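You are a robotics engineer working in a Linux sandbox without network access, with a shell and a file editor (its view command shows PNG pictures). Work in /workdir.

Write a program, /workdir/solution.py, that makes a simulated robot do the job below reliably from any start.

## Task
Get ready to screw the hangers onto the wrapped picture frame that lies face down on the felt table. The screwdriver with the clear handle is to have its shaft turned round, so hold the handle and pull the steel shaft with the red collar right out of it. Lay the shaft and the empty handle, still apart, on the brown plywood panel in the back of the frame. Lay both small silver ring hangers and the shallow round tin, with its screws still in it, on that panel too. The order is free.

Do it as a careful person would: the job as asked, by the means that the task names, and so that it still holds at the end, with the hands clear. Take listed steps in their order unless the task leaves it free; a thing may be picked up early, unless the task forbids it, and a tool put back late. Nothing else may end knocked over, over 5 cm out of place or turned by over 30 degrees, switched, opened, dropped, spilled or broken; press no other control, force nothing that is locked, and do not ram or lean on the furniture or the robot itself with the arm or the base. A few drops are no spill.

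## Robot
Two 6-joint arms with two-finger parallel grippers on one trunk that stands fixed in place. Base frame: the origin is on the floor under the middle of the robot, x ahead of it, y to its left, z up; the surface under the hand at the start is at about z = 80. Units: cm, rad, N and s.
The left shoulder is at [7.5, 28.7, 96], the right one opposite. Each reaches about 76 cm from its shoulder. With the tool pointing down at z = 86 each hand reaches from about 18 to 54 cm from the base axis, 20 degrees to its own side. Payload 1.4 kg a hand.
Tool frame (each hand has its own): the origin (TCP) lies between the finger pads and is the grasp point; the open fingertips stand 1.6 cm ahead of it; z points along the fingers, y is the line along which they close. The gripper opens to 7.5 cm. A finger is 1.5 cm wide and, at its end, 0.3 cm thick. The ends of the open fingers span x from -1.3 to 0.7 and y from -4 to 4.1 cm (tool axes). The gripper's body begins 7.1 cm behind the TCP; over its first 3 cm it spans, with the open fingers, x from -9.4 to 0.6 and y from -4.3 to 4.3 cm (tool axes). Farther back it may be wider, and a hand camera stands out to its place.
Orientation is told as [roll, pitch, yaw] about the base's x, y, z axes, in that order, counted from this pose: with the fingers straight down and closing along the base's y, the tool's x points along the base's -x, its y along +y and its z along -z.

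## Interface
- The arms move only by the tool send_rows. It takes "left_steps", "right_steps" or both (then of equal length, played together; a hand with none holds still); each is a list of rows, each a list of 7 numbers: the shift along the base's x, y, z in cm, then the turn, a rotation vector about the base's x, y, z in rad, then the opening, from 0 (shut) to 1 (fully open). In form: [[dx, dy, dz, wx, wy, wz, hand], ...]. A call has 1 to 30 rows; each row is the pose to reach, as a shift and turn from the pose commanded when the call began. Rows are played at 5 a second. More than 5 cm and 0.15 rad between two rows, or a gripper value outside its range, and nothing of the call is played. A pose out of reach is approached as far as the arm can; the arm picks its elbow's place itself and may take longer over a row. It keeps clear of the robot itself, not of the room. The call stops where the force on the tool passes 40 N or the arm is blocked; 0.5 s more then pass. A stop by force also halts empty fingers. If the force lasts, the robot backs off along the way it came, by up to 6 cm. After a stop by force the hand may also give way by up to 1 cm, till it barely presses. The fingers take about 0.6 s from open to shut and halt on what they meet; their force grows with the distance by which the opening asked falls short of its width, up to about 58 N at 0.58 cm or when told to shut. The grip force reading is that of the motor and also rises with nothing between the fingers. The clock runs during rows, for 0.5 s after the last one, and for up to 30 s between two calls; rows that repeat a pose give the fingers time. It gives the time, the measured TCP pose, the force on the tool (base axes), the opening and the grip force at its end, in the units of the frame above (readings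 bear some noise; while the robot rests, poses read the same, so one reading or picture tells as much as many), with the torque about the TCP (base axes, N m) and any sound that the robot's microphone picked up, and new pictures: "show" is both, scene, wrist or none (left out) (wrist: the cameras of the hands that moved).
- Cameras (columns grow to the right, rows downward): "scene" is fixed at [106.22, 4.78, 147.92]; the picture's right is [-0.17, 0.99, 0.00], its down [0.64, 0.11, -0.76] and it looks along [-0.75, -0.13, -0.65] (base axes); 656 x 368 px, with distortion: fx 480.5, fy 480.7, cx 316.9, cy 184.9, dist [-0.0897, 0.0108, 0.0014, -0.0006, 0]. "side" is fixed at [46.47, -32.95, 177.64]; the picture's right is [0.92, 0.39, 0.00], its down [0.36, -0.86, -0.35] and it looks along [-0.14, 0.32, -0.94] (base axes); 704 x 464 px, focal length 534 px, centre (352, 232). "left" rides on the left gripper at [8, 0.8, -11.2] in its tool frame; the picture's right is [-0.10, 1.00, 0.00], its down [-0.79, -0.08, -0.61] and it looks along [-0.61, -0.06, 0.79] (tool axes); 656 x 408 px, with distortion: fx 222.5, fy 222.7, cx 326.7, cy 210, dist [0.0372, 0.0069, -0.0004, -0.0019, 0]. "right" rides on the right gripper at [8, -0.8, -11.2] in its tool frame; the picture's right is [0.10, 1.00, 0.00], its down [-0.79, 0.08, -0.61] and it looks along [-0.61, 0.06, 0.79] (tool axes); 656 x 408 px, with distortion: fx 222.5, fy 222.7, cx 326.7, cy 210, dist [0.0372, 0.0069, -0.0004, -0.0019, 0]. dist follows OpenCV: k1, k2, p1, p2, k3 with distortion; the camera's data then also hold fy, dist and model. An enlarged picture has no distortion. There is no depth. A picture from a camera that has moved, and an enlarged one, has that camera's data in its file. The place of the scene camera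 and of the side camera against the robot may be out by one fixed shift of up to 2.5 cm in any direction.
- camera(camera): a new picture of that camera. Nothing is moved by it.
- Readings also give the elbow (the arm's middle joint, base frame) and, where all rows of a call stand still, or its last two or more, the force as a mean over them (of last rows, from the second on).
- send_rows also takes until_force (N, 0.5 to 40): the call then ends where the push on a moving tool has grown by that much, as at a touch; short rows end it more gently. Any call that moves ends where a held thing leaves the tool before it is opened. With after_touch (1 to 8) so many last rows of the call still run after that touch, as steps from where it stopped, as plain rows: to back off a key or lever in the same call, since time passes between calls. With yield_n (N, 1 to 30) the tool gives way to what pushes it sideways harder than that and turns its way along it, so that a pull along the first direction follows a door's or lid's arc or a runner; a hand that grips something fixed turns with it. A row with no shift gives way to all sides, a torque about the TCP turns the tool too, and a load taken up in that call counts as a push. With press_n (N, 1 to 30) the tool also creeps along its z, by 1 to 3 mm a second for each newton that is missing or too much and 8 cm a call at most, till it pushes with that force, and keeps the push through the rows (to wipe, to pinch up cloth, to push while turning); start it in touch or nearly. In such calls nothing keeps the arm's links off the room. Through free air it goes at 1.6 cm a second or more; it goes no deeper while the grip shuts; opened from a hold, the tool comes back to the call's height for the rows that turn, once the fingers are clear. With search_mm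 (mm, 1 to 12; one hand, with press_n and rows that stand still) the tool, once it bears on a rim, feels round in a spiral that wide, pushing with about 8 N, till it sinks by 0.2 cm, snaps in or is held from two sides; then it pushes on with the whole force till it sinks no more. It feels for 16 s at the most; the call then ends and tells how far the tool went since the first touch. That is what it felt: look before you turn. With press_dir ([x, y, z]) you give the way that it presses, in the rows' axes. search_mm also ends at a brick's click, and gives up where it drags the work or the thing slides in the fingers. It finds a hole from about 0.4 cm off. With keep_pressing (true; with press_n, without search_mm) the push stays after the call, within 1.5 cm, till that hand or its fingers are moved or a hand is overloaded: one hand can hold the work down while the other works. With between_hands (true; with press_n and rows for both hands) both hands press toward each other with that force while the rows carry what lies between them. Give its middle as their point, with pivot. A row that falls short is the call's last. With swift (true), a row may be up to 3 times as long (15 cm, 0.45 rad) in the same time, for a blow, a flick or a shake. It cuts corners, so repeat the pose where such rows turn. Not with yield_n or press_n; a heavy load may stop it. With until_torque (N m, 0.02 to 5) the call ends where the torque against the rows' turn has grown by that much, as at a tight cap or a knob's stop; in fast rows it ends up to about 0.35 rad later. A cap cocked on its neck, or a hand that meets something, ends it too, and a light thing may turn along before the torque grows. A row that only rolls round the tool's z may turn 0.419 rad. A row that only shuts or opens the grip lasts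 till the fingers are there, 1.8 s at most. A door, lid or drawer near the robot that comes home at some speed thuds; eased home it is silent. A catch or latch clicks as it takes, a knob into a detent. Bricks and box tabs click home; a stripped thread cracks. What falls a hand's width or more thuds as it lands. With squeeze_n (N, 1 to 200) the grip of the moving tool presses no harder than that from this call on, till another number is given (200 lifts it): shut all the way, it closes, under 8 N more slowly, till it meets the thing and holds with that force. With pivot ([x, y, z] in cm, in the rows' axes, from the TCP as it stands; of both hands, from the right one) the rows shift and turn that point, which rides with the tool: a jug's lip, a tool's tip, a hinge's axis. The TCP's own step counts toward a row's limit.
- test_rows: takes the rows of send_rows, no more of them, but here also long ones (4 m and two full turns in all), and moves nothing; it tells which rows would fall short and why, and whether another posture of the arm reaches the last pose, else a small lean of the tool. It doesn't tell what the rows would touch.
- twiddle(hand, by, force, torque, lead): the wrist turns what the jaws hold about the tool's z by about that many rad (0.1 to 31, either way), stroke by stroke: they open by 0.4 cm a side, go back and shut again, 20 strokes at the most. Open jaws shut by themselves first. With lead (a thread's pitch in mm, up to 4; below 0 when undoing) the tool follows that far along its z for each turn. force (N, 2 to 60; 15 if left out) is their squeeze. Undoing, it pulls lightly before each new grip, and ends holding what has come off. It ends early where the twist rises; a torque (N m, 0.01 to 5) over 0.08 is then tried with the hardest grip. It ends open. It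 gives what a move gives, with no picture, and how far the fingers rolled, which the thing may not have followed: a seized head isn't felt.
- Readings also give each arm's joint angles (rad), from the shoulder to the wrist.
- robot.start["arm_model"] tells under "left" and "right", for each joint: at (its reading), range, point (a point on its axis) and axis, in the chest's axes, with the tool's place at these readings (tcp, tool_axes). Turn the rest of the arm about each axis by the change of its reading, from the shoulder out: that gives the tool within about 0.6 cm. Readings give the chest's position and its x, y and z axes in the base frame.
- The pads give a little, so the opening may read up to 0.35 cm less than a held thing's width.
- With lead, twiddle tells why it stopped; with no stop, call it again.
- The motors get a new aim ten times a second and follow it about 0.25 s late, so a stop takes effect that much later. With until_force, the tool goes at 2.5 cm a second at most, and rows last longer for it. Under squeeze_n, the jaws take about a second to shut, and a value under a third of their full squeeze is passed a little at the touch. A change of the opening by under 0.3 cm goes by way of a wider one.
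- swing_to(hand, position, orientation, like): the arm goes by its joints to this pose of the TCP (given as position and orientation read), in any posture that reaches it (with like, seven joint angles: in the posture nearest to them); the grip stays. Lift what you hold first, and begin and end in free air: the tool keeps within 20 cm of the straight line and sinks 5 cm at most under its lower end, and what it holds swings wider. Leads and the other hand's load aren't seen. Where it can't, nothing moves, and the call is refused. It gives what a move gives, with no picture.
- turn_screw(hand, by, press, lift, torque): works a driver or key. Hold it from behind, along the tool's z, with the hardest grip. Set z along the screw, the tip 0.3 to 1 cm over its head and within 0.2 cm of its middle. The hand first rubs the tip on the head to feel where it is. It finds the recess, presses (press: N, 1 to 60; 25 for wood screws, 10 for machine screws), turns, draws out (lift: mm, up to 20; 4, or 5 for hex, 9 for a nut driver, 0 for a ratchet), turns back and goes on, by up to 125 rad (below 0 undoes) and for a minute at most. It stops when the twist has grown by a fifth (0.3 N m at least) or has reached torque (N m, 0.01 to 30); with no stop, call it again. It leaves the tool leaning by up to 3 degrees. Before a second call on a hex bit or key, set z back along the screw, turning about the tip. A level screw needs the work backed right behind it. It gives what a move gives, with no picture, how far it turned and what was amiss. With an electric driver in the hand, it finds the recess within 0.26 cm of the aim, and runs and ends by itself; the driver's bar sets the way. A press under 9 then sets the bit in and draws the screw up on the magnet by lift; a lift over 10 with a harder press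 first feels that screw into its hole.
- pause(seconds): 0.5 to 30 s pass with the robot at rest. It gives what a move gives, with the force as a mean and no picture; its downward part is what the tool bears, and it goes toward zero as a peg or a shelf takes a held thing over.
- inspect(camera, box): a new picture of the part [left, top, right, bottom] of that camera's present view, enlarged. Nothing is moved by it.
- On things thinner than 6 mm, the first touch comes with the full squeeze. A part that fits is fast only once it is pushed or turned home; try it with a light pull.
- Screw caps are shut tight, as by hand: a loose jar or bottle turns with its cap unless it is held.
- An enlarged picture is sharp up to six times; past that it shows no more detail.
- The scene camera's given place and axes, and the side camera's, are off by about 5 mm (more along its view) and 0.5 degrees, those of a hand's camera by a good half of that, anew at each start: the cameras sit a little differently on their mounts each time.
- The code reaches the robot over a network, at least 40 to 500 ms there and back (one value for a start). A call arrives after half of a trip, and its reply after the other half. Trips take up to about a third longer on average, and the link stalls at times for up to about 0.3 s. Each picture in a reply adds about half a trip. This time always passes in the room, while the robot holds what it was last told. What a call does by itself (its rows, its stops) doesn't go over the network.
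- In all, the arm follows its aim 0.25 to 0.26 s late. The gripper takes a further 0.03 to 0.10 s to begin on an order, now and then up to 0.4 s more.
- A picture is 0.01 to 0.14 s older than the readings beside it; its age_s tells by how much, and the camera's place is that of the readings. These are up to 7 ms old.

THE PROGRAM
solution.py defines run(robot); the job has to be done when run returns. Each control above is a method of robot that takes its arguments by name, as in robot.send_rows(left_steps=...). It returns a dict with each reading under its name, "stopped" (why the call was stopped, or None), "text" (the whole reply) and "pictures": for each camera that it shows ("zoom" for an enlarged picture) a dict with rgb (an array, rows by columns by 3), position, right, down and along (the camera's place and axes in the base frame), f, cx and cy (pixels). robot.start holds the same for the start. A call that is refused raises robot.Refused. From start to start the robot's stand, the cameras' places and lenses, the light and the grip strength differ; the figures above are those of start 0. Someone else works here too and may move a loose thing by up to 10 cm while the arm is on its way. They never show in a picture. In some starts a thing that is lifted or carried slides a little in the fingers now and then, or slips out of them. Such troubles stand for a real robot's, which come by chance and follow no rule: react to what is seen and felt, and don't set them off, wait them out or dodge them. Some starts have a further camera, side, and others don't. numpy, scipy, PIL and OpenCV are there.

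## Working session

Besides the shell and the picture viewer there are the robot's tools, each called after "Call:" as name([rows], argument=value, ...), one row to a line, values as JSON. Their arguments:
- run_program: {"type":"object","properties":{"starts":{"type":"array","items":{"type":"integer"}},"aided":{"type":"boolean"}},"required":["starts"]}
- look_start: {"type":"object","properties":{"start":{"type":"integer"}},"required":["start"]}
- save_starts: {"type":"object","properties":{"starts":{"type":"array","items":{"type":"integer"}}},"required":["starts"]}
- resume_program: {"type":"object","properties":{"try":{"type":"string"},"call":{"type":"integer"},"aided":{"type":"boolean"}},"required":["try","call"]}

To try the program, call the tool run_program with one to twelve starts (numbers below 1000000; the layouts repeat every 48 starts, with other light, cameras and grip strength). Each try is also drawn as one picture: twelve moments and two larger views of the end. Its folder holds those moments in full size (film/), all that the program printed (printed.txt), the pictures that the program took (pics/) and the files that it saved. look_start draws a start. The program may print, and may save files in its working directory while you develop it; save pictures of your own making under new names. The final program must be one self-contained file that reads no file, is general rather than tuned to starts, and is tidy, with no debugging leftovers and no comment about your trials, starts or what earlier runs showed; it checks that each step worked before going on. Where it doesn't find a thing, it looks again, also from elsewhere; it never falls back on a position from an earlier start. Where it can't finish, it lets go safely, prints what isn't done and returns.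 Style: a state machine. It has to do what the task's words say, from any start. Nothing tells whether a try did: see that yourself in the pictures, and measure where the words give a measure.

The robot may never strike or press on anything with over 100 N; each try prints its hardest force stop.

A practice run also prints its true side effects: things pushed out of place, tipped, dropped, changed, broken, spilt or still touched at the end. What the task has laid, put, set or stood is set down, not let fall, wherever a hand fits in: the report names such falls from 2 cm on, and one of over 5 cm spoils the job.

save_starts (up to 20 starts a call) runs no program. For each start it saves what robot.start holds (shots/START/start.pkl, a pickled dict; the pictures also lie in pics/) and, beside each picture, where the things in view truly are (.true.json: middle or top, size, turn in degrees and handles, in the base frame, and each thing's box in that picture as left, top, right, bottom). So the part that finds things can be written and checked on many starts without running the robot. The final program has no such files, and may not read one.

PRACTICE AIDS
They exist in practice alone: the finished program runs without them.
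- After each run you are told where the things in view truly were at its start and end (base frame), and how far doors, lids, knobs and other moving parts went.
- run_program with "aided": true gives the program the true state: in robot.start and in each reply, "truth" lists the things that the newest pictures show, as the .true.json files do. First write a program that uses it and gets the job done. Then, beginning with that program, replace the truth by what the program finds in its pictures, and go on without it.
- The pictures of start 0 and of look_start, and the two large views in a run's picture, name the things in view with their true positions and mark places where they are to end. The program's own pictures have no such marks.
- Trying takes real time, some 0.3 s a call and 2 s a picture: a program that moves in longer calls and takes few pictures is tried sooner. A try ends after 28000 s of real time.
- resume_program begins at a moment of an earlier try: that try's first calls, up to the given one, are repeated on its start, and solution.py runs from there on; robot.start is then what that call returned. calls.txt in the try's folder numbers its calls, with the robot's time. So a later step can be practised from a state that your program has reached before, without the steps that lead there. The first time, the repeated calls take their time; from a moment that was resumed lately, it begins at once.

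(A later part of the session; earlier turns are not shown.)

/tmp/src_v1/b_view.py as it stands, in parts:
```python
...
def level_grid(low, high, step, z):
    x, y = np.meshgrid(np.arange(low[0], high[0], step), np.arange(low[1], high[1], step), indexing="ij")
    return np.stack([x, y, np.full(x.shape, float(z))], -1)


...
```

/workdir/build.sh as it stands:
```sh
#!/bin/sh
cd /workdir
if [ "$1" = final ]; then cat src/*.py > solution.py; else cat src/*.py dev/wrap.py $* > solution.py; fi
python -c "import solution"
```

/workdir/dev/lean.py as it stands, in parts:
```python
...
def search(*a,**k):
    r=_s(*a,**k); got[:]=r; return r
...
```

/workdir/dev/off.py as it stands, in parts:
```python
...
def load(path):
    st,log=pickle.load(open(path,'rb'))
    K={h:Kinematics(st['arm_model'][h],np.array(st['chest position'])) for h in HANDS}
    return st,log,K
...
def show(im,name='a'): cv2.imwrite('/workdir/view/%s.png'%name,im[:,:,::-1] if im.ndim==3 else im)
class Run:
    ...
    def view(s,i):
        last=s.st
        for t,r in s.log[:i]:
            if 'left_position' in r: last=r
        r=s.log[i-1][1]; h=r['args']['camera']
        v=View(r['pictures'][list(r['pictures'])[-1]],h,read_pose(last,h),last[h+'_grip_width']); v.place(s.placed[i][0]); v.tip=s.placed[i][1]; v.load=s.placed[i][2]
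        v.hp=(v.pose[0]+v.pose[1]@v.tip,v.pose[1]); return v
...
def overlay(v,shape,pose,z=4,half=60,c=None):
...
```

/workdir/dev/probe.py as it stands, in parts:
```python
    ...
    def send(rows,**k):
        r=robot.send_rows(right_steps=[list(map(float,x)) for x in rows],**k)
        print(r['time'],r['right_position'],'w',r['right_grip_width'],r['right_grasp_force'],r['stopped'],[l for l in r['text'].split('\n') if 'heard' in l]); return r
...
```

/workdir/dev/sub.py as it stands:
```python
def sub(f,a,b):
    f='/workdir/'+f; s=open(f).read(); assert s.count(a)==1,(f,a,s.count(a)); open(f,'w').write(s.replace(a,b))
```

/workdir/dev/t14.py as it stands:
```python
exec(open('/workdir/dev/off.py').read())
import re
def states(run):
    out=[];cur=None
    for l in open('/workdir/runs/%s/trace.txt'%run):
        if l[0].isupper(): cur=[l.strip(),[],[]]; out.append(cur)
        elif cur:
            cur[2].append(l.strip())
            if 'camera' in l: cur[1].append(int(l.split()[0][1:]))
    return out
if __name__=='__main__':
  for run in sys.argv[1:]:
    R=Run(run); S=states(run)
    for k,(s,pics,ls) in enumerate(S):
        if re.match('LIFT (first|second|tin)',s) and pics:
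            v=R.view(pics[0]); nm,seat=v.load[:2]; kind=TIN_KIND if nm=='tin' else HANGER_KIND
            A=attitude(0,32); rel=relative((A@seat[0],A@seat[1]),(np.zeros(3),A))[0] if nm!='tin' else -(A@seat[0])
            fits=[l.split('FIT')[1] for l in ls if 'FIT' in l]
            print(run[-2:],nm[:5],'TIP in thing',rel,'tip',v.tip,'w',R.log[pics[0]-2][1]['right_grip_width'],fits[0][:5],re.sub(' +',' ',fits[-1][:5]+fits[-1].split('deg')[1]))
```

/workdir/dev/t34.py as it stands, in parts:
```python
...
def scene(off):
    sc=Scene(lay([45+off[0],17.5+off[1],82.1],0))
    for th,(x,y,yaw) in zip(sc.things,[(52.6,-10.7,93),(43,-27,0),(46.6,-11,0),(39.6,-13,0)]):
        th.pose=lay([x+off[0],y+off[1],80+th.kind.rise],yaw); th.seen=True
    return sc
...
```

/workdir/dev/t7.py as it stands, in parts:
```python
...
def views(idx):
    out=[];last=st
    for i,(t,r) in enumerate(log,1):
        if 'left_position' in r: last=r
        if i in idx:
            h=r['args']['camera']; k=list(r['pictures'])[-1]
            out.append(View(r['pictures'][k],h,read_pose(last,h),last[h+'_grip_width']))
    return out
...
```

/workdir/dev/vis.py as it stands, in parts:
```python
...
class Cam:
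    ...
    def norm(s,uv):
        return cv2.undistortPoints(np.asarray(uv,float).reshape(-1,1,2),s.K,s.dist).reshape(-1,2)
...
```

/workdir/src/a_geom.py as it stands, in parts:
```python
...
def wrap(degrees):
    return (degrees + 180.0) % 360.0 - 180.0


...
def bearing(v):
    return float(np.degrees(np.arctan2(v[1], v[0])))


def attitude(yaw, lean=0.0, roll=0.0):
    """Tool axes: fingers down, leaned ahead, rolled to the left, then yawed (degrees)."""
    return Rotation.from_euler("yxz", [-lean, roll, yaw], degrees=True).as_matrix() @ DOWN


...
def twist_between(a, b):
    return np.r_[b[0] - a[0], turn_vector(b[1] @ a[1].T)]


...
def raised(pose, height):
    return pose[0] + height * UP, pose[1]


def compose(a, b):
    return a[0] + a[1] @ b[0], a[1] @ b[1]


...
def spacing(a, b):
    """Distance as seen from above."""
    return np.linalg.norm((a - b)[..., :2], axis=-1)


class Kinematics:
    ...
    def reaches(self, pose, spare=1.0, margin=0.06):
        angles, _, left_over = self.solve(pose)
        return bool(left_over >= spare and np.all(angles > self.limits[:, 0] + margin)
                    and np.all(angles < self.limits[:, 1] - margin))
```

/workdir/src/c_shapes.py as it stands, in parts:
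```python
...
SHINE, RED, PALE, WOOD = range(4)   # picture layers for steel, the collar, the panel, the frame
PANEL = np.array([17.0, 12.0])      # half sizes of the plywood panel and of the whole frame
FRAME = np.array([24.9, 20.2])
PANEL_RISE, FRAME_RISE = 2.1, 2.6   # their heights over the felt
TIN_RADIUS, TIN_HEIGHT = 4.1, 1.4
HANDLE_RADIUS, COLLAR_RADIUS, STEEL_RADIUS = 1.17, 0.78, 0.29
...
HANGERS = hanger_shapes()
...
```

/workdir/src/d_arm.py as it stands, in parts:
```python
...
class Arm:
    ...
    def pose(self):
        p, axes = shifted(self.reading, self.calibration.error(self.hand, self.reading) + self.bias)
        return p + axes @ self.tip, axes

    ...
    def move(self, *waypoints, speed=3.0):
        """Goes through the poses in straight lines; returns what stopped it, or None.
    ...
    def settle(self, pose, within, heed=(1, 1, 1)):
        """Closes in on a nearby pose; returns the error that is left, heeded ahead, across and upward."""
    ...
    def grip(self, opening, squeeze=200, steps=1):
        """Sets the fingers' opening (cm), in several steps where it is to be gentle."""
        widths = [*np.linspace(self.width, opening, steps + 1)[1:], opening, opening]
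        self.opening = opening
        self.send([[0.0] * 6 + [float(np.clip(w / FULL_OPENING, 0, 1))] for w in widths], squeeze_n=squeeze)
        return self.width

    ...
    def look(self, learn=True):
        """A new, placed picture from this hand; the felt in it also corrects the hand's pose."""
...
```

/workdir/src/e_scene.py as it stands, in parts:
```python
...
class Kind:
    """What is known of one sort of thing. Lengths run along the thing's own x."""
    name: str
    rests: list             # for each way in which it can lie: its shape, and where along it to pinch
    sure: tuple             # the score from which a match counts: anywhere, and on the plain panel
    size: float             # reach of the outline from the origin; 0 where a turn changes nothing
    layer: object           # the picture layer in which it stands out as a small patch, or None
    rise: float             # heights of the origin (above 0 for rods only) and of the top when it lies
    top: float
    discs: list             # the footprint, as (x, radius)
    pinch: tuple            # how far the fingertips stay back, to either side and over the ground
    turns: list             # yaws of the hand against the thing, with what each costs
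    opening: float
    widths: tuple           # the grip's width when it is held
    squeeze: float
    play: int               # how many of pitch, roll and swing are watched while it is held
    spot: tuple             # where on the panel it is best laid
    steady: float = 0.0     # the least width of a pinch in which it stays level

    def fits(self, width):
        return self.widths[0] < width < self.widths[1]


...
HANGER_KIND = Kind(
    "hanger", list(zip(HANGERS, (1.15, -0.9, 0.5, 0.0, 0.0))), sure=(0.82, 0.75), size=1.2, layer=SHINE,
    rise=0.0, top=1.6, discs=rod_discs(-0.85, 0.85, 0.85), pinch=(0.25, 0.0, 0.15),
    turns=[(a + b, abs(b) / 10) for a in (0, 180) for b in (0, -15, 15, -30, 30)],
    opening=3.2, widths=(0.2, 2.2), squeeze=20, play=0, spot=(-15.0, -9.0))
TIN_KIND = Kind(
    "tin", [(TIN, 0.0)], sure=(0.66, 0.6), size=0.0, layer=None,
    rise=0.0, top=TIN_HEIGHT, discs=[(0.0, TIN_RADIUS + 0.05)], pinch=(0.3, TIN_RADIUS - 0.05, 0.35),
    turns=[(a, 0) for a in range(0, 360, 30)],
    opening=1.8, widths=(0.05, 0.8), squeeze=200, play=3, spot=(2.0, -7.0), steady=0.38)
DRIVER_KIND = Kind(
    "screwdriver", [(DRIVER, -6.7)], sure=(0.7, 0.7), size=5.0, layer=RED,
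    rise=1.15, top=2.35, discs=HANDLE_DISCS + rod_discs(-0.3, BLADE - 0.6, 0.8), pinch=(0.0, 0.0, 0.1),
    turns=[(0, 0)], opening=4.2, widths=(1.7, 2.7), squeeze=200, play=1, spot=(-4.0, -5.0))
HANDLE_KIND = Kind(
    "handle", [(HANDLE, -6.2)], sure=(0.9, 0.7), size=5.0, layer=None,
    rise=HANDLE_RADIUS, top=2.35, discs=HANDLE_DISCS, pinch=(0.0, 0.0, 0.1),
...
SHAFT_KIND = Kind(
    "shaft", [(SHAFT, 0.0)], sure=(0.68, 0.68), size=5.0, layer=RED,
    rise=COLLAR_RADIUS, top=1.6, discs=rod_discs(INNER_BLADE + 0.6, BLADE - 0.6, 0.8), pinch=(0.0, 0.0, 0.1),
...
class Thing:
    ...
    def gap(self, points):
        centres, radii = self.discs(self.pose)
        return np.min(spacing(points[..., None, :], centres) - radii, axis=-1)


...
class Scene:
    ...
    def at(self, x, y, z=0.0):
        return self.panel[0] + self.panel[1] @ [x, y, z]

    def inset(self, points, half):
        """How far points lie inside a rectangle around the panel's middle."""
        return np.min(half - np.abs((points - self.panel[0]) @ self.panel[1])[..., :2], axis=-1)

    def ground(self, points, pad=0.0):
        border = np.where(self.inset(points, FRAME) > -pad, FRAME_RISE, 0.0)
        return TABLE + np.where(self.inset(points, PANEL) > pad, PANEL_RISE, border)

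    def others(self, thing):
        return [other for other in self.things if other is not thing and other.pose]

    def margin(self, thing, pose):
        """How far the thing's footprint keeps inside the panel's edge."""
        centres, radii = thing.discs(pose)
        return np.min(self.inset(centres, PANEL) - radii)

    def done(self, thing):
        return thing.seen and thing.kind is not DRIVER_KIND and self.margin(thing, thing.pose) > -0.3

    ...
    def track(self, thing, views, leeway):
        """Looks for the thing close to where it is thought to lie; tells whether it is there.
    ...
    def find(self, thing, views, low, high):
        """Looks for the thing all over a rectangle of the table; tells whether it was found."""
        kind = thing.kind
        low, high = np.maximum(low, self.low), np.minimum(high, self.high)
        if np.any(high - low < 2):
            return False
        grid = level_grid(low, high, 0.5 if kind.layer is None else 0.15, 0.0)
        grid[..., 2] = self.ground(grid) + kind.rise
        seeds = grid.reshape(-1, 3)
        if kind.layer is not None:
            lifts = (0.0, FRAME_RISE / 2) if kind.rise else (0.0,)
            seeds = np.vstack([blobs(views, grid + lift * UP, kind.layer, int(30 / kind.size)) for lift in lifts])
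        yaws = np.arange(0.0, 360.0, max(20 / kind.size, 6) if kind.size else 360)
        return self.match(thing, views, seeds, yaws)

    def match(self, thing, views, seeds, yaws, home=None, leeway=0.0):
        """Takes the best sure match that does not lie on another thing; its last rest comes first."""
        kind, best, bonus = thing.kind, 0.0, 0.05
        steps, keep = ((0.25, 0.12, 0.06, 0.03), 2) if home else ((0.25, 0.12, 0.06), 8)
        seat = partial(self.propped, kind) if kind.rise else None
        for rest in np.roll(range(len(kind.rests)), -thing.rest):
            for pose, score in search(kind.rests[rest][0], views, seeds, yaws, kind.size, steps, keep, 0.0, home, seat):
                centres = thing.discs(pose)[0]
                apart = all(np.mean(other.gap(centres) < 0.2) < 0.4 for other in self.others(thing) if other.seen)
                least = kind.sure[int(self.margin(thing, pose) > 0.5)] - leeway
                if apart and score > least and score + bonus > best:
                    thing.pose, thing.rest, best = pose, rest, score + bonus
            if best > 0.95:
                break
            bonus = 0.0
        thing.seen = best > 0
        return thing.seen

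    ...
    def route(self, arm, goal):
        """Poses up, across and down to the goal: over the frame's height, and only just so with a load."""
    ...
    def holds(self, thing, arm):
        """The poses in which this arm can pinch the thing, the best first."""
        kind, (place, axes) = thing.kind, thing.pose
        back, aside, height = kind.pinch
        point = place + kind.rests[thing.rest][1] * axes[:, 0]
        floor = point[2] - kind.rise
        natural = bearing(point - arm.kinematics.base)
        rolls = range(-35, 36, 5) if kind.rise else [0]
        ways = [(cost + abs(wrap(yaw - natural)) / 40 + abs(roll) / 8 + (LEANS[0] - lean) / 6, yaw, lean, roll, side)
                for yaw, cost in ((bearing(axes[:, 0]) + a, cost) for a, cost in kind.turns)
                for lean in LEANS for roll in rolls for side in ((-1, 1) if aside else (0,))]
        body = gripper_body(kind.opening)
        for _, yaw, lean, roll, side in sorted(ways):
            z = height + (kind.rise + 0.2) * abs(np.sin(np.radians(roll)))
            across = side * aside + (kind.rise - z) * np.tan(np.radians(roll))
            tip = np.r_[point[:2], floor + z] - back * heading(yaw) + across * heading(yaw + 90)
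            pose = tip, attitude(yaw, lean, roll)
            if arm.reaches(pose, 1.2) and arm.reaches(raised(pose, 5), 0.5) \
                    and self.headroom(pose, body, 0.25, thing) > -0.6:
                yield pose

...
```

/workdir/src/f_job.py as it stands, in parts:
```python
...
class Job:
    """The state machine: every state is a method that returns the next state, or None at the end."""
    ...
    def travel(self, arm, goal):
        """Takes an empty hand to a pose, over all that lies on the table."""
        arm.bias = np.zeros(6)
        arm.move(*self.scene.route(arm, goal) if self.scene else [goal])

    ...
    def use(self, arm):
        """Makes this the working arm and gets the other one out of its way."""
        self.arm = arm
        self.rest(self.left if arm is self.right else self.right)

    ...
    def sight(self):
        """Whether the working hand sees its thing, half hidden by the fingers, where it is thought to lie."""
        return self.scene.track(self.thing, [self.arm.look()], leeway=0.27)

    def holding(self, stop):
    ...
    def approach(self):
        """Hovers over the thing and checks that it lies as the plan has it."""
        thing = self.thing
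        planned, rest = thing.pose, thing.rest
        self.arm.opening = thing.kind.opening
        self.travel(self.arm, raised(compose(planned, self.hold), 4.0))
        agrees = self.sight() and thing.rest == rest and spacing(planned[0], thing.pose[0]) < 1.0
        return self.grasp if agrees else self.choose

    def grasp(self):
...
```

View /workdir/runs/021_start4/film.png

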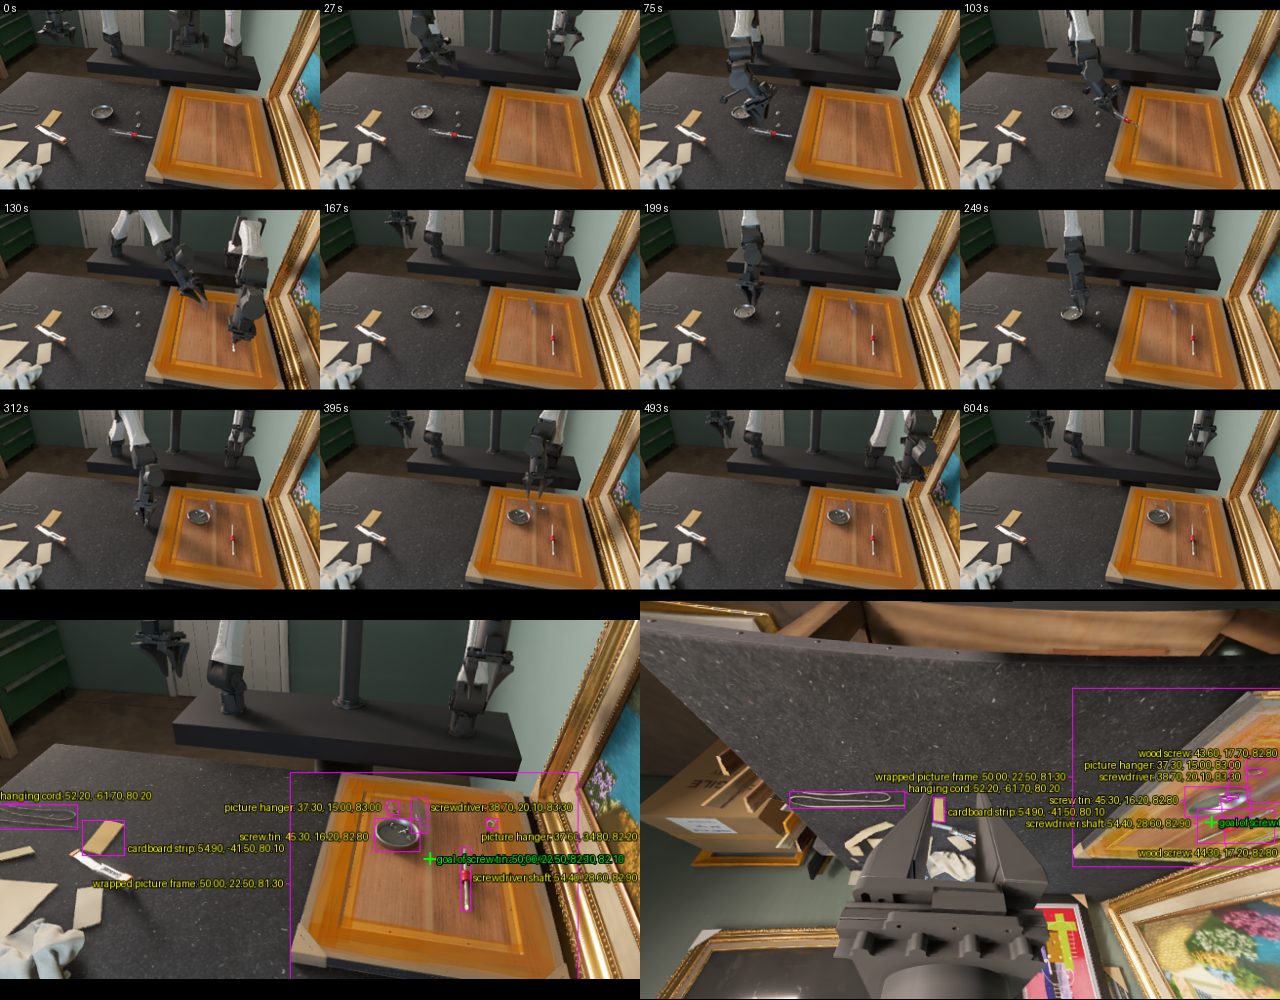

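```bash
cd /workdir && cat dev/tinprobe.py | head -30; cat > dev/profile.py <<'E'

# dev only: touches the frame's border to get its profile
def _profile(self):
    a=self.right; sc=self.scene; self.use(a); a.opening=0
    for name,pts in (('side',[(-6,y) for y in (-9,-11,-12.7,-13.7,-14.7,-15.7,-16.7,-17.7,-19,-23)]),('near',[(x,-9) for x in (-15,-17.7,-18.7,-19.7,-20.7,-21.7,-23.5)])):
        out=[]
        for x,y in pts:
            att=attitude(0 if name=='side' else 80,12)
            self.travel(a,(sc.at(x,y,1.5),att)) if not out else a.move((sc.at(x,y,1.5),att),speed=1.)
            a.settle((sc.at(x,y,1.3),att),.2)
            a.move((sc.at(x,y,-.6 if y>-21 else -2.7),att),speed=.5)
            p=(a.pose()[0]-sc.panel[0])@sc.panel[1]
            out.append('%.1f:%.2f'%(p[1] if name=='side' else p[0],p[2]))
            a.move((sc.at(x,y,1.5),att),speed=1.)
        print(name,*out)
    return None
Job.choose=_profile
E
./build.sh dev/profile.py; python - <<'E'
import json,glob
f=sorted(glob.glob('/workdir/shots/0/*.true.json')+glob.glob('/workdir/shots/0/pics/*.true.json'))
for t in json.load(open(f[0])) if f else []: 
    if 'frame' in str(t): print(t)
print(f)
E
```

```text
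# dev only: carries the tin to and fro
_LIMIT=1500
def _probe(j):
    sc=j.scene; rb=j.link.robot; arm=j.right; th=sc.things[1]; home=th.pose[0].copy(); told=[]; k=0
    while k<COUNT and len(rb.log)<1400:
        j.thing=th
        if not th.seen: j.seek()
        if not th.seen: break
        hold=min(islice(sc.holds(th,arm),12),key=lambda h:abs(wrap(bearing(h[1][:,1])-90-8))/4+h[0][1]); goal=(hold[0]+home+[[-8,-2,0],[0,0,0]][k%2]-th.pose[0],hold[1])
        sc.berth=lambda *a,goal=goal: goal
        j.use(arm); j.hold=relative(th.pose,hold); j.berth=goal; state=j.approach; n=len(rb.log)
        while state!=j.choose: state=state()
        G=[r for t,r in rb.log[n:] if t=='grasp' and r['call']=='send_rows'][-1:]
        L=[r for t,r in rb.log[n:] if t in('carry',) and r['call']=='send_rows']; k+=bool(L)
        told.append('>'.join('%.0f'%(100*r['right_grip_width'])+('T' if 'thud' in r['text'] else '')+('S' if r['stopped'] else '') for r in G+L))
    print(*told); rb.odd.clear()
_ft=Job.find_things
def _find_things(j):
    r=_ft(j); _probe(j); return None
Job.find_things=_find_things
COUNT=30
['/workdir/shots/0/pics/000_left.true.json', '/workdir/shots/0/pics/000_right.true.json', '/workdir/shots/0/pics/000_scene.true.json', '/workdir/shots/0/pics/000_side.true.json']
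```

Call:
run_program(starts=[0], aided=true)

```text
start 0: the program ran to its end; ended at 148 s after 93 calls; force stops 0; side effects: none; picture: runs/022_start0/film.png
truly, at the start (base frame, cm): screwdriver middle [52.9, -16.4, 81.2], turned 3.0 degrees; frame back top [45.0, 17.5, 82.1], turned -90.0 degrees; picture hanger middle [46.9, -11.0, 80.7], turned 0.0 degrees; picture hanger middle [39.9, -13.0, 80.7], turned 0.0 degrees; screw tin middle [43.0, -27.0, 80.7], turned -90.0 degrees; wrapped picture frame middle [45.0, 17.5, 81.3], turned -90.0 degrees; cardboard strip middle [49.9, -46.5, 80.1], turned -90.0 degrees; wood screw middle [41.8, -27.6, 80.6], turned 25.0 degrees; wood screw middle [44.2, -28.8, 80.6], turned -179.0 degrees; hanging cord middle [47.2, -66.7, 80.2]; stapler base middle [56.7, -46.5, 80.2], turned to 0.1 degrees (shut 170.0, open 0.0); screwdriver shaft middle [52.8, -11.0, 81.1], turned 3.0 degrees; stapler middle [60.3, -37.6, 80.5], turned 68.0 degrees; stapler handle middle [61.0, -35.9, 82.2], turned to -0.0 degrees (shut 0.0, open 8.0)
truly, at the end (base frame, cm): screwdriver middle [52.9, -16.4, 81.2], turned 3.0 degrees; frame back top [45.0, 17.5, 82.1], turned -90.0 degrees; picture hanger middle [46.9, -11.0, 80.7], turned 0.0 degrees; picture hanger middle [39.9, -13.0, 80.7], turned 0.0 degrees; screw tin middle [43.0, -27.0, 80.7], turned -90.0 degrees; wood screw middle [41.8, -27.6, 80.6], turned 25.0 degrees; wood screw middle [42.4, -25.5, 80.6], turned -50.0 degrees; wood screw middle [44.2, -28.8, 80.6], turned -179.0 degrees; wood screw middle [43.5, -25.8, 80.6], turned 102.0 degrees; wrapped picture frame middle [45.0, 17.5, 81.3], turned -90.0 degrees; cardboard strip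 middle [49.9, -46.5, 80.1], turned -90.0 degrees; stapler base middle [56.7, -46.5, 80.2], turned to 0.1 degrees (shut 170.0, open 0.0); stapler handle middle [61.0, -35.9, 82.2], turned to -0.0 degrees (shut 0.0, open 8.0); stapler middle [60.3, -37.6, 80.5], turned 68.0 degrees; screwdriver shaft middle [52.8, -11.0, 81.1], turned 3.0 degrees; hanging cord middle [47.2, -66.7, 80.2]
truly, parts that move: stapler base turns from 170 (shut) to 0 (open) degrees: 0.1 at the start, 0.1 to 0.1 on the way, 0.1 at the end; stapler handle turns from 0 (shut) to 8 (open) degrees: -0 at the start, -0 to -0 on the way, -0 at the end
side -9.0:0.08 -10.9:0.11 -12.4:0.11 -13.5:0.06 -14.5:0.30 -15.7:0.27 -16.4:0.27 -17.6:0.22 -18.9:0.23 -22.8:-2.09
near -15.0:0.09 -17.7:0.16 -18.7:0.09 -19.7:0.39 -20.6:0.39 -21.5:0.39 -23.4:0.41
Not done: screwdriver, tin, hanger, hanger
```

```bash
cd /workdir && python - <<'E'
exec(open('/workdir/dev/t14.py').read().split("if __name__")[0])
R=Run('021_start19'); S=states('021_start19'); k=[i for i,s in enumerate(S) if s[0].startswith('LOST hanger')][0]
pics=[p for s in S[k:k+6] for p in s[1]]; print(pics); ims=[]
for r in (0,2,1):
  row=[]
  for i in pics[:3]:
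    v=R.view(i); seeds=np.array([43.7,-10,80])+level_grid((-1.2,-1.2),(1.21,1.21),.2,0.).reshape(-1,3)
    m=search(HANGERS[r],[v],seeds,np.arange(0,360,10.),1.2,(.25,.12,.06,.03),4)
    print(r,i,'%.2f'%m[0][1],m[0][0][0],round(bearing(m[0][0][1][:,0])),v.eye); row.append(overlay(v,HANGERS[r],m[0][0],z=6,half=28))
  ims.append(np.hstack(row))
show(np.vstack(ims))
E
```

```text
[133, 135, 138]
0 133 0.98 [ 43.61 -10.03  80.  ] -1 [ 36.69 -18.39 102.93]
0 135 0.63 [ 43.93 -10.06  80.  ] 3 [ 31.64 -10.3   91.09]
0 138 0.78 [ 44.1  -10.57  80.  ] -37 [ 32.01 -11.76  87.11]
2 133 0.79 [ 43.76 -10.06  80.  ] 6 [ 36.69 -18.39 102.93]
2 135 0.63 [ 43.96 -10.06  80.  ] 3 [ 31.64 -10.3   91.09]
2 138 0.71 [43.99 -9.49 80.  ] 41 [ 32.01 -11.76  87.11]
1 133 0.78 [ 44.21 -10.03  80.  ] 19 [ 36.69 -18.39 102.93]
1 135 0.60 [ 43.93 -10.03  80.  ] 0 [ 31.64 -10.3   91.09]
1 138 0.63 [42.64 -9.97 80.  ] 167 [ 32.01 -11.76  87.11]
```

View /workdir/view/a.png

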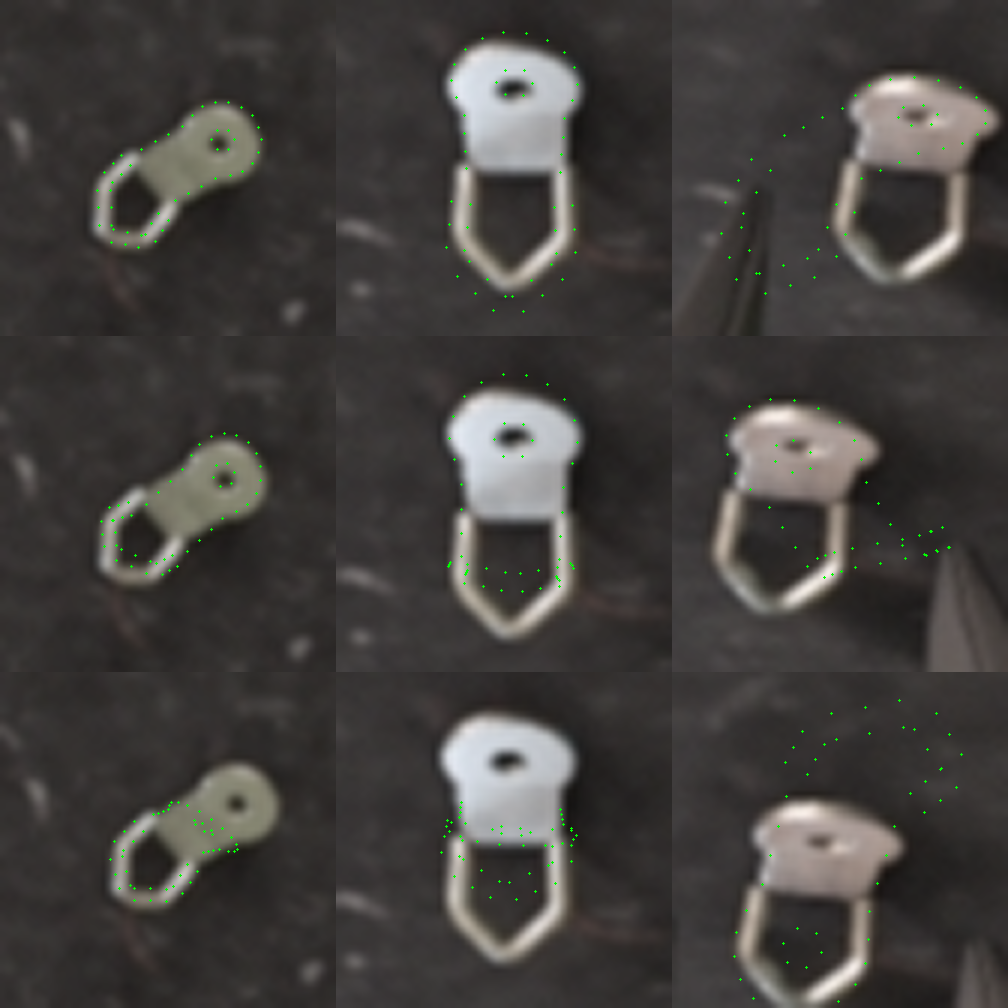

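```bash
cd /workdir && grep -n "FRAME_RISE\|PANEL_RISE" src/*.py | cut -c1-170; python - <<'E'
exec(open('dev/sub.py').read())
C,S,J='src/c_shapes.py','src/e_scene.py','src/f_job.py'
sub(C,'''PANEL = np.array([17.0, 12.0])      # half sizes of the plywood panel and of the whole frame
FRAME = np.array([24.9, 20.2])
PANEL_RISE, FRAME_RISE = 2.1, 2.6   # their heights over the felt
''','''PANEL = np.array([17.0, 12.0])      # half sizes of the plywood panel, the ledge level with it and the frame
LEDGE = PANEL + 2.1
FRAME = np.array([24.9, 20.2])
PANEL_RISE, BORDER_RISE, FRAME_RISE = 2.1, 2.35, 2.6    # over the felt: panel, border and corner guards
''')
sub(S,"> -pad, FRAME_RISE, 0.0)","> -pad, BORDER_RISE, 0.0)")
sub(S,"np.where(self.inset(points, PANEL) > pad, PANEL_RISE","np.where(self.inset(points, LEDGE) > pad, PANEL_RISE")
sub(S,"(0.0, FRAME_RISE / 2)","(0.0, BORDER_RISE / 2)")
sub(S,'''    pinch: tuple            # how far the fingertips stay back, to either side and over the ground
    turns: list             # yaws of the hand against the thing, with what each costs
''','''    pinch: tuple            # how far the fingertips stay back and over the ground
    turns: list             # yaws of the hand against the thing, with what each costs
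    sides: list             # its offsets across the fingers, likewise
    rolls: range            # its sideways tilts
''')
sub(S,'''    steady: float = 0.0     # the least width of a pinch in which it stays level
''','''    steady: float = 0.0     # the least width of a pinch in which it stays level
    firm: float = 0.0       # the score under which a match bears a known pose out but does not correct it
''')
sub(S,'''pinch=(0.25, 0.0, 0.15),
    turns=[(a + b, abs(b) / 10) for a in (0, 180) for b in (0, -15, 15, -30, 30)],
    opening=3.2, widths=(0.2, 2.2), squeeze=20, play=0, spot=(-15.0, -9.0))''','''pinch=(0.25, 0.15),
    turns=[(a + b, abs(b) / 10) for a in (0, 180) for b in (0, -15, 15, -30, 30)] + [(90, 14), (270, 14)],
    sides=[(0.0, 0), (-0.55, 4), (0.55, 4)], rolls=range(-20, 21, 10),
    opening=3.2, widths=(0.2, 2.2), squeeze=20, play=0, spot=(-15.0, -9.0), firm=0.8)''')
sub(S,'''pinch=(0.3, TIN_RADIUS - 0.05, 0.35),
    turns=[(a, 0) for a in range(0, 360, 30)],
''','''pinch=(0.3, 0.35),
    turns=[(a, 0) for a in range(0, 360, 30)], sides=[(s * (TIN_RADIUS - 0.05), 0) for s in (-1, 1)], rolls=range(1),
''')
sub(S,'''pinch=(0.0, 0.0, 0.1),
    turns=[(0, 0)], opening''','''pinch=(0.0, 0.1),
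    turns=[(0, 0)], sides=[(0.0, 0)], rolls=range(-35, 36, 5),
    opening''')
sub(S,'''pinch=(0.0, 0.0, 0.1),
    turns=[(0, 0), (180, 0)], opening=4.2''','''pinch=(0.0, 0.1),
    turns=[(0, 0), (180, 0)], sides=[(0.0, 0)], rolls=range(-35, 36, 5),
    opening=4.2''')
sub(S,'''pinch=(0.0, 0.0, 0.1),
    turns=[(0, 0), (180, 0)], opening=3.4''','''pinch=(0.0, 0.1),
    turns=[(0, 0), (180, 0)], sides=[(0.0, 0)], rolls=range(-35, 36, 5),
    opening=3.4''')
sub(S,"back, aside, height = kind.pinch","back, height = kind.pinch")
sub(S,'''        rolls = range(-35, 36, 5) if kind.rise else [0]
        ways = [(cost + abs(wrap(yaw - natural)) / 40 + abs(roll) / 8 + (LEANS[0] - lean) / 6, yaw, lean, roll, side)
                for yaw, cost in ((bearing(axes[:, 0]) + a, cost) for a, cost in kind.turns)
                for lean in LEANS for roll in rolls for side in ((-1, 1) if aside else (0,))]
''','''        ways = []
        for (yaw, turn_cost), (side, side_cost), lean, roll in product(kind.turns, kind.sides, LEANS, kind.rolls):
            yaw += bearing(axes[:, 0])
            strain = abs(wrap(yaw - natural)) / 40 + abs(roll) / 8 + (LEANS[0] - lean) / 6
            ways.append((turn_cost + side_cost + strain, yaw, lean, roll, side))
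''')
sub(S,"across = side * aside + (kind.rise","across = side + (kind.rise")
sub(S,'''                    thing.pose, thing.rest, best = pose, rest, score + bonus
''','''                    best = score + bonus
                    if score > kind.firm or not home:
                        thing.pose, thing.rest = pose, rest
''')
sub(S,'''    def match(self, thing, views, seeds, yaws, home=None, leeway=0.0):
''','''    def doubt(self, thing, pose, last):
        """The score that a match must pass: less on the plain panel, or on the felt near the last pose."""
        near = last is not None and spacing(pose[0], last[0]) < 6 and self.inset(pose[0], FRAME) < -1.2
        return thing.kind.sure[2 if near else int(self.margin(thing, pose) > 0.5)]

    def match(self, thing, views, seeds, yaws, home=None, leeway=0.0):
''')
sub(S,"kind, best, bonus = thing.kind, 0.0, 0.05","kind, last, best, bonus = thing.kind, None if home else thing.pose, 0.0, 0.05")
sub(S,'''                least = kind.sure[int(self.margin(thing, pose) > 0.5)] - leeway
                if apart and score > least and''','''                if apart and score > self.doubt(thing, pose, last) - leeway and''')
sub(S,"counts: anywhere, and on the plain panel","counts: anywhere, on the panel, close to where it was")
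sub(S,"sure=(0.82, 0.75)","sure=(0.82, 0.75, 0.64)")
sub(S,"sure=(0.66, 0.6)","sure=(0.66, 0.6, 0.6)")
sub(S,"sure=(0.7, 0.7)","sure=(0.7, 0.7, 0.7)")
sub(S,"sure=(0.9, 0.7)","sure=(0.9, 0.7, 0.8)")
sub(S,"sure=(0.68, 0.68)","sure=(0.68, 0.68, 0.68)")
sub(J,'''where it is thought to lie."""
        return self.scene.track(self.thing, [self.arm.look()], leeway=0.27)
''','''about as it was thought to lie."""
        thing, expected, rest = self.thing, self.thing.pose, self.thing.rest
        seen = self.scene.track(thing, [self.arm.look()], leeway=0.27)
        shift, swing = np.linalg.norm(twist_between(expected, thing.pose).reshape(2, 3), axis=1)
        return seen and thing.rest == rest and shift < 1.0 and swing < 0.25
''')
sub(J,'''        thing = self.thing
        planned, rest = thing.pose, thing.rest
        self.arm.opening = thing.kind.opening
        self.travel(self.arm, raised(compose(planned, self.hold), 4.0))
        agrees = self.sight() and thing.rest == rest and spacing(planned[0], thing.pose[0]) < 1.0
        return self.grasp if agrees else self.choose
''','''        self.arm.opening = self.thing.kind.opening
        self.travel(self.arm, raised(compose(self.thing.pose, self.hold), 4.0))
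        return self.grasp if self.sight() else self.choose
''')
E
grep -n "def twist_between" -A6 src/a_geom.py; grep -n "def attitude" -A6 src/a_geom.py
cat > dev/hdrop.py <<'E'

# dev only: drops the hangers again and again on their way, and lets the job fetch them
_LIMIT=2500
def _probe(j):
    sc=j.scene; rb=j.link.robot; rng=np.random.default_rng(int(j.views[0].rgb.sum())%100000+SEED); told=[]; H=sc.things[2:]; dead=set()
    for th in sc.things: th.tries=99
    for k in range(COUNT):
        th=H[k%2] if k%2 not in dead else H[1-k%2]
        if len(dead)==2 or len(rb.log)>900: break
        th.tries=th.misses=0; j.thing=th; state=j.plan if th.seen else j.seek
        while state!=j.carry and th.tries<12:
            if state==j.choose: th.tries+=1; state=j.plan if th.seen else j.seek
            j.thing=th; state=state()
        if state!=j.carry: dead.add(H.index(th)); told.append('NOPICK'); th.tries=99; continue
        arm=j.arm
        for _ in range(200):
            p=sc.at(rng.uniform(-12,1),rng.uniform(-28,-12),1.8); pose=p,attitude(rng.uniform(0,40) if arm is j.right else rng.uniform(-50,-20),32)
            if arm.reaches(pose,1.5) and all(o.gap(p)>4 for o in sc.others(th)): break
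        rb.tag='drop'; arm.bias=np.zeros(6); arm.move(*sc.route(arm,pose),speed=2.)
        key=arm.hand+'_steps'; arm.link.send(**{key:[[0]*6+[min(1,(arm.width+1.2)/7.5)]]*3}); arm.grip(0,200)
        th.tries=1; state=j.lost; n=len(rb.states); first=None
        while state!=j.review:
            state=state()
            if first is None and th.seen: first=(th.rest,-sc.inset(th.pose[0],FRAME))
        S=rb.states[n:]; told.append('r%d@%.1f:'%(first or (9,0))+''.join({'seek':'s','approach':'a','grasp':'g','clear_way':'c','set_down':'D','lost':'L'}.get(s,'') for s in S[1:])+('' if sc.done(th) else '!FAIL'))
        if not sc.done(th): dead.add(H.index(th))
        th.tries=99
    print(*told); rb.odd[:]=[o for o in rb.odd if '#' in o]
_ft=Job.find_things
def _find_things(j):
    r=_ft(j); _probe(j); return None
Job.find_things=_find_things
COUNT,SEED=8,0
E
./build.sh dev/hdrop.py
```

```text
src/c_shapes.py:7:PANEL_RISE, FRAME_RISE = 2.1, 2.6   # their heights over the felt
src/e_scene.py:152:        border = np.where(self.inset(points, FRAME) > -pad, FRAME_RISE, 0.0)
src/e_scene.py:153:        return TABLE + np.where(self.inset(points, PANEL) > pad, PANEL_RISE, border)
src/e_scene.py:206:            lifts = (0.0, FRAME_RISE / 2) if kind.rise else (0.0,)
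src/e_scene.py:245:        least = z + [max(0, clearance - self.headroom(pose, body, 1.4, floor=TABLE + FRAME_RISE)) for pose in poses]
src/f_job.py:124:        seeds = level_grid((30, -10), (66, 40), 2, TABLE + PANEL_RISE).reshape(-1, 3)
59:def twist_between(a, b):
60-    return np.r_[b[0] - a[0], turn_vector(b[1] @ a[1].T)]
61-
62-
63-def blend(a, b, share):
64-    return shifted(a, share * twist_between(a, b))
65-
45:def attitude(yaw, lean=0.0, roll=0.0):
46-    """Tool axes: fingers down, leaned ahead, rolled to the left, then yawed (degrees)."""
47-    return Rotation.from_euler("yxz", [-lean, roll, yaw], degrees=True).as_matrix() @ DOWN
48-
49-
50-def read_pose(reply, hand):
51-    axes = Rotation.from_euler("xyz", reply[hand + "_orientation"]).as_matrix() @ DOWN
```

Call:
run_program(starts=[0,1,2], aided=true)

```text
start 0: the program ran to its end; ended at 709 s after 341 calls; force stops 0; side effects: none; picture: runs/023_start0/film.png
truly, at the start (base frame, cm): screwdriver middle [52.9, -16.4, 81.2], turned 3.0 degrees; frame back top [45.0, 17.5, 82.1], turned -90.0 degrees; picture hanger middle [46.9, -11.0, 80.7], turned 0.0 degrees; picture hanger middle [39.9, -13.0, 80.7], turned 0.0 degrees; screw tin middle [43.0, -27.0, 80.7], turned -90.0 degrees; wrapped picture frame middle [45.0, 17.5, 81.3], turned -90.0 degrees; cardboard strip middle [49.9, -46.5, 80.1], turned -90.0 degrees; wood screw middle [41.8, -27.6, 80.6], turned 25.0 degrees; wood screw middle [44.2, -28.8, 80.6], turned -179.0 degrees; hanging cord middle [47.2, -66.7, 80.2]; stapler base middle [56.7, -46.5, 80.2], turned to 0.1 degrees (shut 170.0, open 0.0); screwdriver shaft middle [52.8, -11.0, 81.1], turned 3.0 degrees; stapler middle [60.3, -37.6,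 80.5], turned 68.0 degrees; stapler handle middle [61.0, -35.9, 82.2], turned to -0.0 degrees (shut 0.0, open 8.0)
truly, at the end (base frame, cm): screwdriver middle [52.9, -16.4, 81.2], turned 3.0 degrees; frame back top [45.0, 17.5, 82.1], turned -90.0 degrees; picture hanger middle [31.3, 8.2, 83.0], turned -149.0 degrees; picture hanger middle [31.6, 13.0, 82.2], turned 76.0 degrees; screw tin middle [43.0, -27.0, 80.7], turned -90.0 degrees; wrapped picture frame middle [45.0, 17.5, 81.3], turned -90.0 degrees; cardboard strip middle [49.9, -46.5, 80.1], turned -90.0 degrees; stapler base middle [56.7, -46.5, 80.2], turned to 0.1 degrees (shut 170.0, open 0.0); stapler handle middle [61.0, -35.9, 82.2], turned to -0.0 degrees (shut 0.0, open 8.0); stapler middle [60.3, -37.6, 80.5], turned 68.0 degrees; screwdriver shaft middle [52.8, -11.0, 81.1], turned 3.0 degrees; hanging cord middle [47.2, -66.7, 80.2]
truly, parts that move: stapler base turns from 170 (shut) to 0 (open) degrees: 0.1 at the start, 0.1 to 0.1 on the way, 0.1 at the end; stapler handle turns from 0 (shut) to 8 (open) degrees: -0 at the start, -0 to -0 on the way, -0 at the end
r1@4.3:sagsagsagsagsagD r0@-6.9:sagD r1@-6.9:sagD r2@2.1:saagsasagD r1@3.0:sagsagD r2@-1.9:sagD r1@-0.8:sagD r2@-1.7:sagD
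Not done: screwdriver, tin

start 1: the program ran to its end; ended at 925 s after 422 calls; force stops 0; side effects: none; picture: runs/023_start1/film.png
truly, at the start (base frame, cm): screwdriver middle [57.9, -11.4, 81.2], turned 3.0 degrees; frame back top [50.0, 22.5, 82.1], turned -90.0 degrees; picture hanger middle [51.9, -6.0, 80.7], turned 0.0 degrees; picture hanger middle [44.9, -8.0, 80.7], turned 0.0 degrees; screw tin middle [48.0, -22.0, 80.7], turned -90.0 degrees; wrapped picture frame middle [50.0, 22.5, 81.3], turned -90.0 degrees; screwdriver shaft middle [57.8, -6.0, 81.1], turned 3.0 degrees; cardboard strip middle [54.9, -41.5, 80.1], turned -90.0 degrees; stapler handle middle [66.0, -30.9, 82.2], turned to -0.0 degrees (shut 0.0, open 8.0); stapler middle [65.3, -32.6, 80.5], turned 68.0 degrees
truly, at the end (base frame, cm): screwdriver middle [57.9, -11.4, 81.2], turned 3.0 degrees; frame back top [50.0, 22.4, 82.1], turned -90.0 degrees; picture hanger middle [42.7, 0.3, 80.7], turned -80.0 degrees; picture hanger middle [36.7, 14.4, 82.2], turned 166.0 degrees; screw tin middle [48.0, -22.0, 80.7], turned -90.0 degrees; wrapped picture frame middle [50.0, 22.4, 81.3], turned -90.0 degrees; cardboard strip middle [54.9, -41.5, 80.1], turned -90.0 degrees; stapler base middle [61.7, -41.5, 80.2], turned to 0.1 degrees (shut 170.0, open 0.0); hanging cord middle [52.2, -61.7, 80.2]
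truly, parts that move: stapler handle turns from 0 (shut) to 8 (open) degrees: -0 at the start, -0 to -0 on the way, -0 at the end; stapler base turns from 170 (shut) to 0 (open) degrees: 0.1 at the start, 0.1 to 0.1 on the way, 0.1 at the end
r0@4.4:sagD r1@-4.8:sagD r2@2.2:sagD r1@6.4:sasagD r2@-2.2:sagD r2@2.3:saagsasagssags!FAIL r2@-4.1:sagD r2@-1.8:sagsagD
Not done: screwdriver, tin, hanger

start 2: the program ran to its end; ended at 750 s after 346 calls; force stops 0; side effects: none; picture: runs/023_start2/film.png
truly, at the start (base frame, cm): screwdriver middle [57.9, -16.4, 81.2], turned 3.0 degrees; frame back top [50.0, 17.5, 82.1], turned -90.0 degrees; picture hanger middle [51.9, -11.0, 80.7], turned 0.0 degrees; picture hanger middle [44.9, -13.0, 80.7], turned 0.0 degrees; screw tin middle [48.0, -27.0, 80.7], turned -90.0 degrees; wrapped picture frame middle [50.0, 17.5, 81.3], turned -90.0 degrees; screwdriver shaft middle [57.8, -11.0, 81.1], turned 3.0 degrees; cardboard strip middle [54.9, -46.5, 80.1], turned -90.0 degrees
truly, at the end (base frame, cm): screwdriver middle [57.9, -16.4, 81.2], turned 3.0 degrees; frame back top [50.0, 17.5, 82.1], turned -90.0 degrees; picture hanger middle [37.1, 8.8, 82.8], turned 34.0 degrees; picture hanger middle [36.6, 14.0, 82.2], turned 69.0 degrees; screw tin middle [48.0, -27.0, 80.7], turned -90.0 degrees; wood screw middle [46.8, -27.6, 80.6], turned 25.0 degrees; wood screw middle [47.4, -25.5, 80.6], turned -50.0 degrees; wood screw middle [49.2, -28.8, 80.6], turned -179.0 degrees; wood screw middle [48.5, -25.8, 80.6], turned 102.0 degrees; wrapped picture frame middle [50.0, 17.5, 81.3], turned -90.0 degrees; cardboard strip middle [54.9, -46.5, 80.1], turned -90.0 degrees
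truly, parts that move: stapler base turns from 170 (shut) to 0 (open) degrees: 0.1 at the start, 0.1 to 0.1 on the way, 0.1 at the end; stapler handle turns from 0 (shut) to 8 (open) degrees: -0 at the start, -0 to -0 on the way, -0 at the end
r0@2.1:sagD r1@-3.6:sagDs r1@-3.9:sagsagD r1@5.2:sasagD r1@4.3:sasasagD r1@2.7:sagD r0@3.2:sagD r2@-2.1:sagsagsagD
Not done: screwdriver, tin
```

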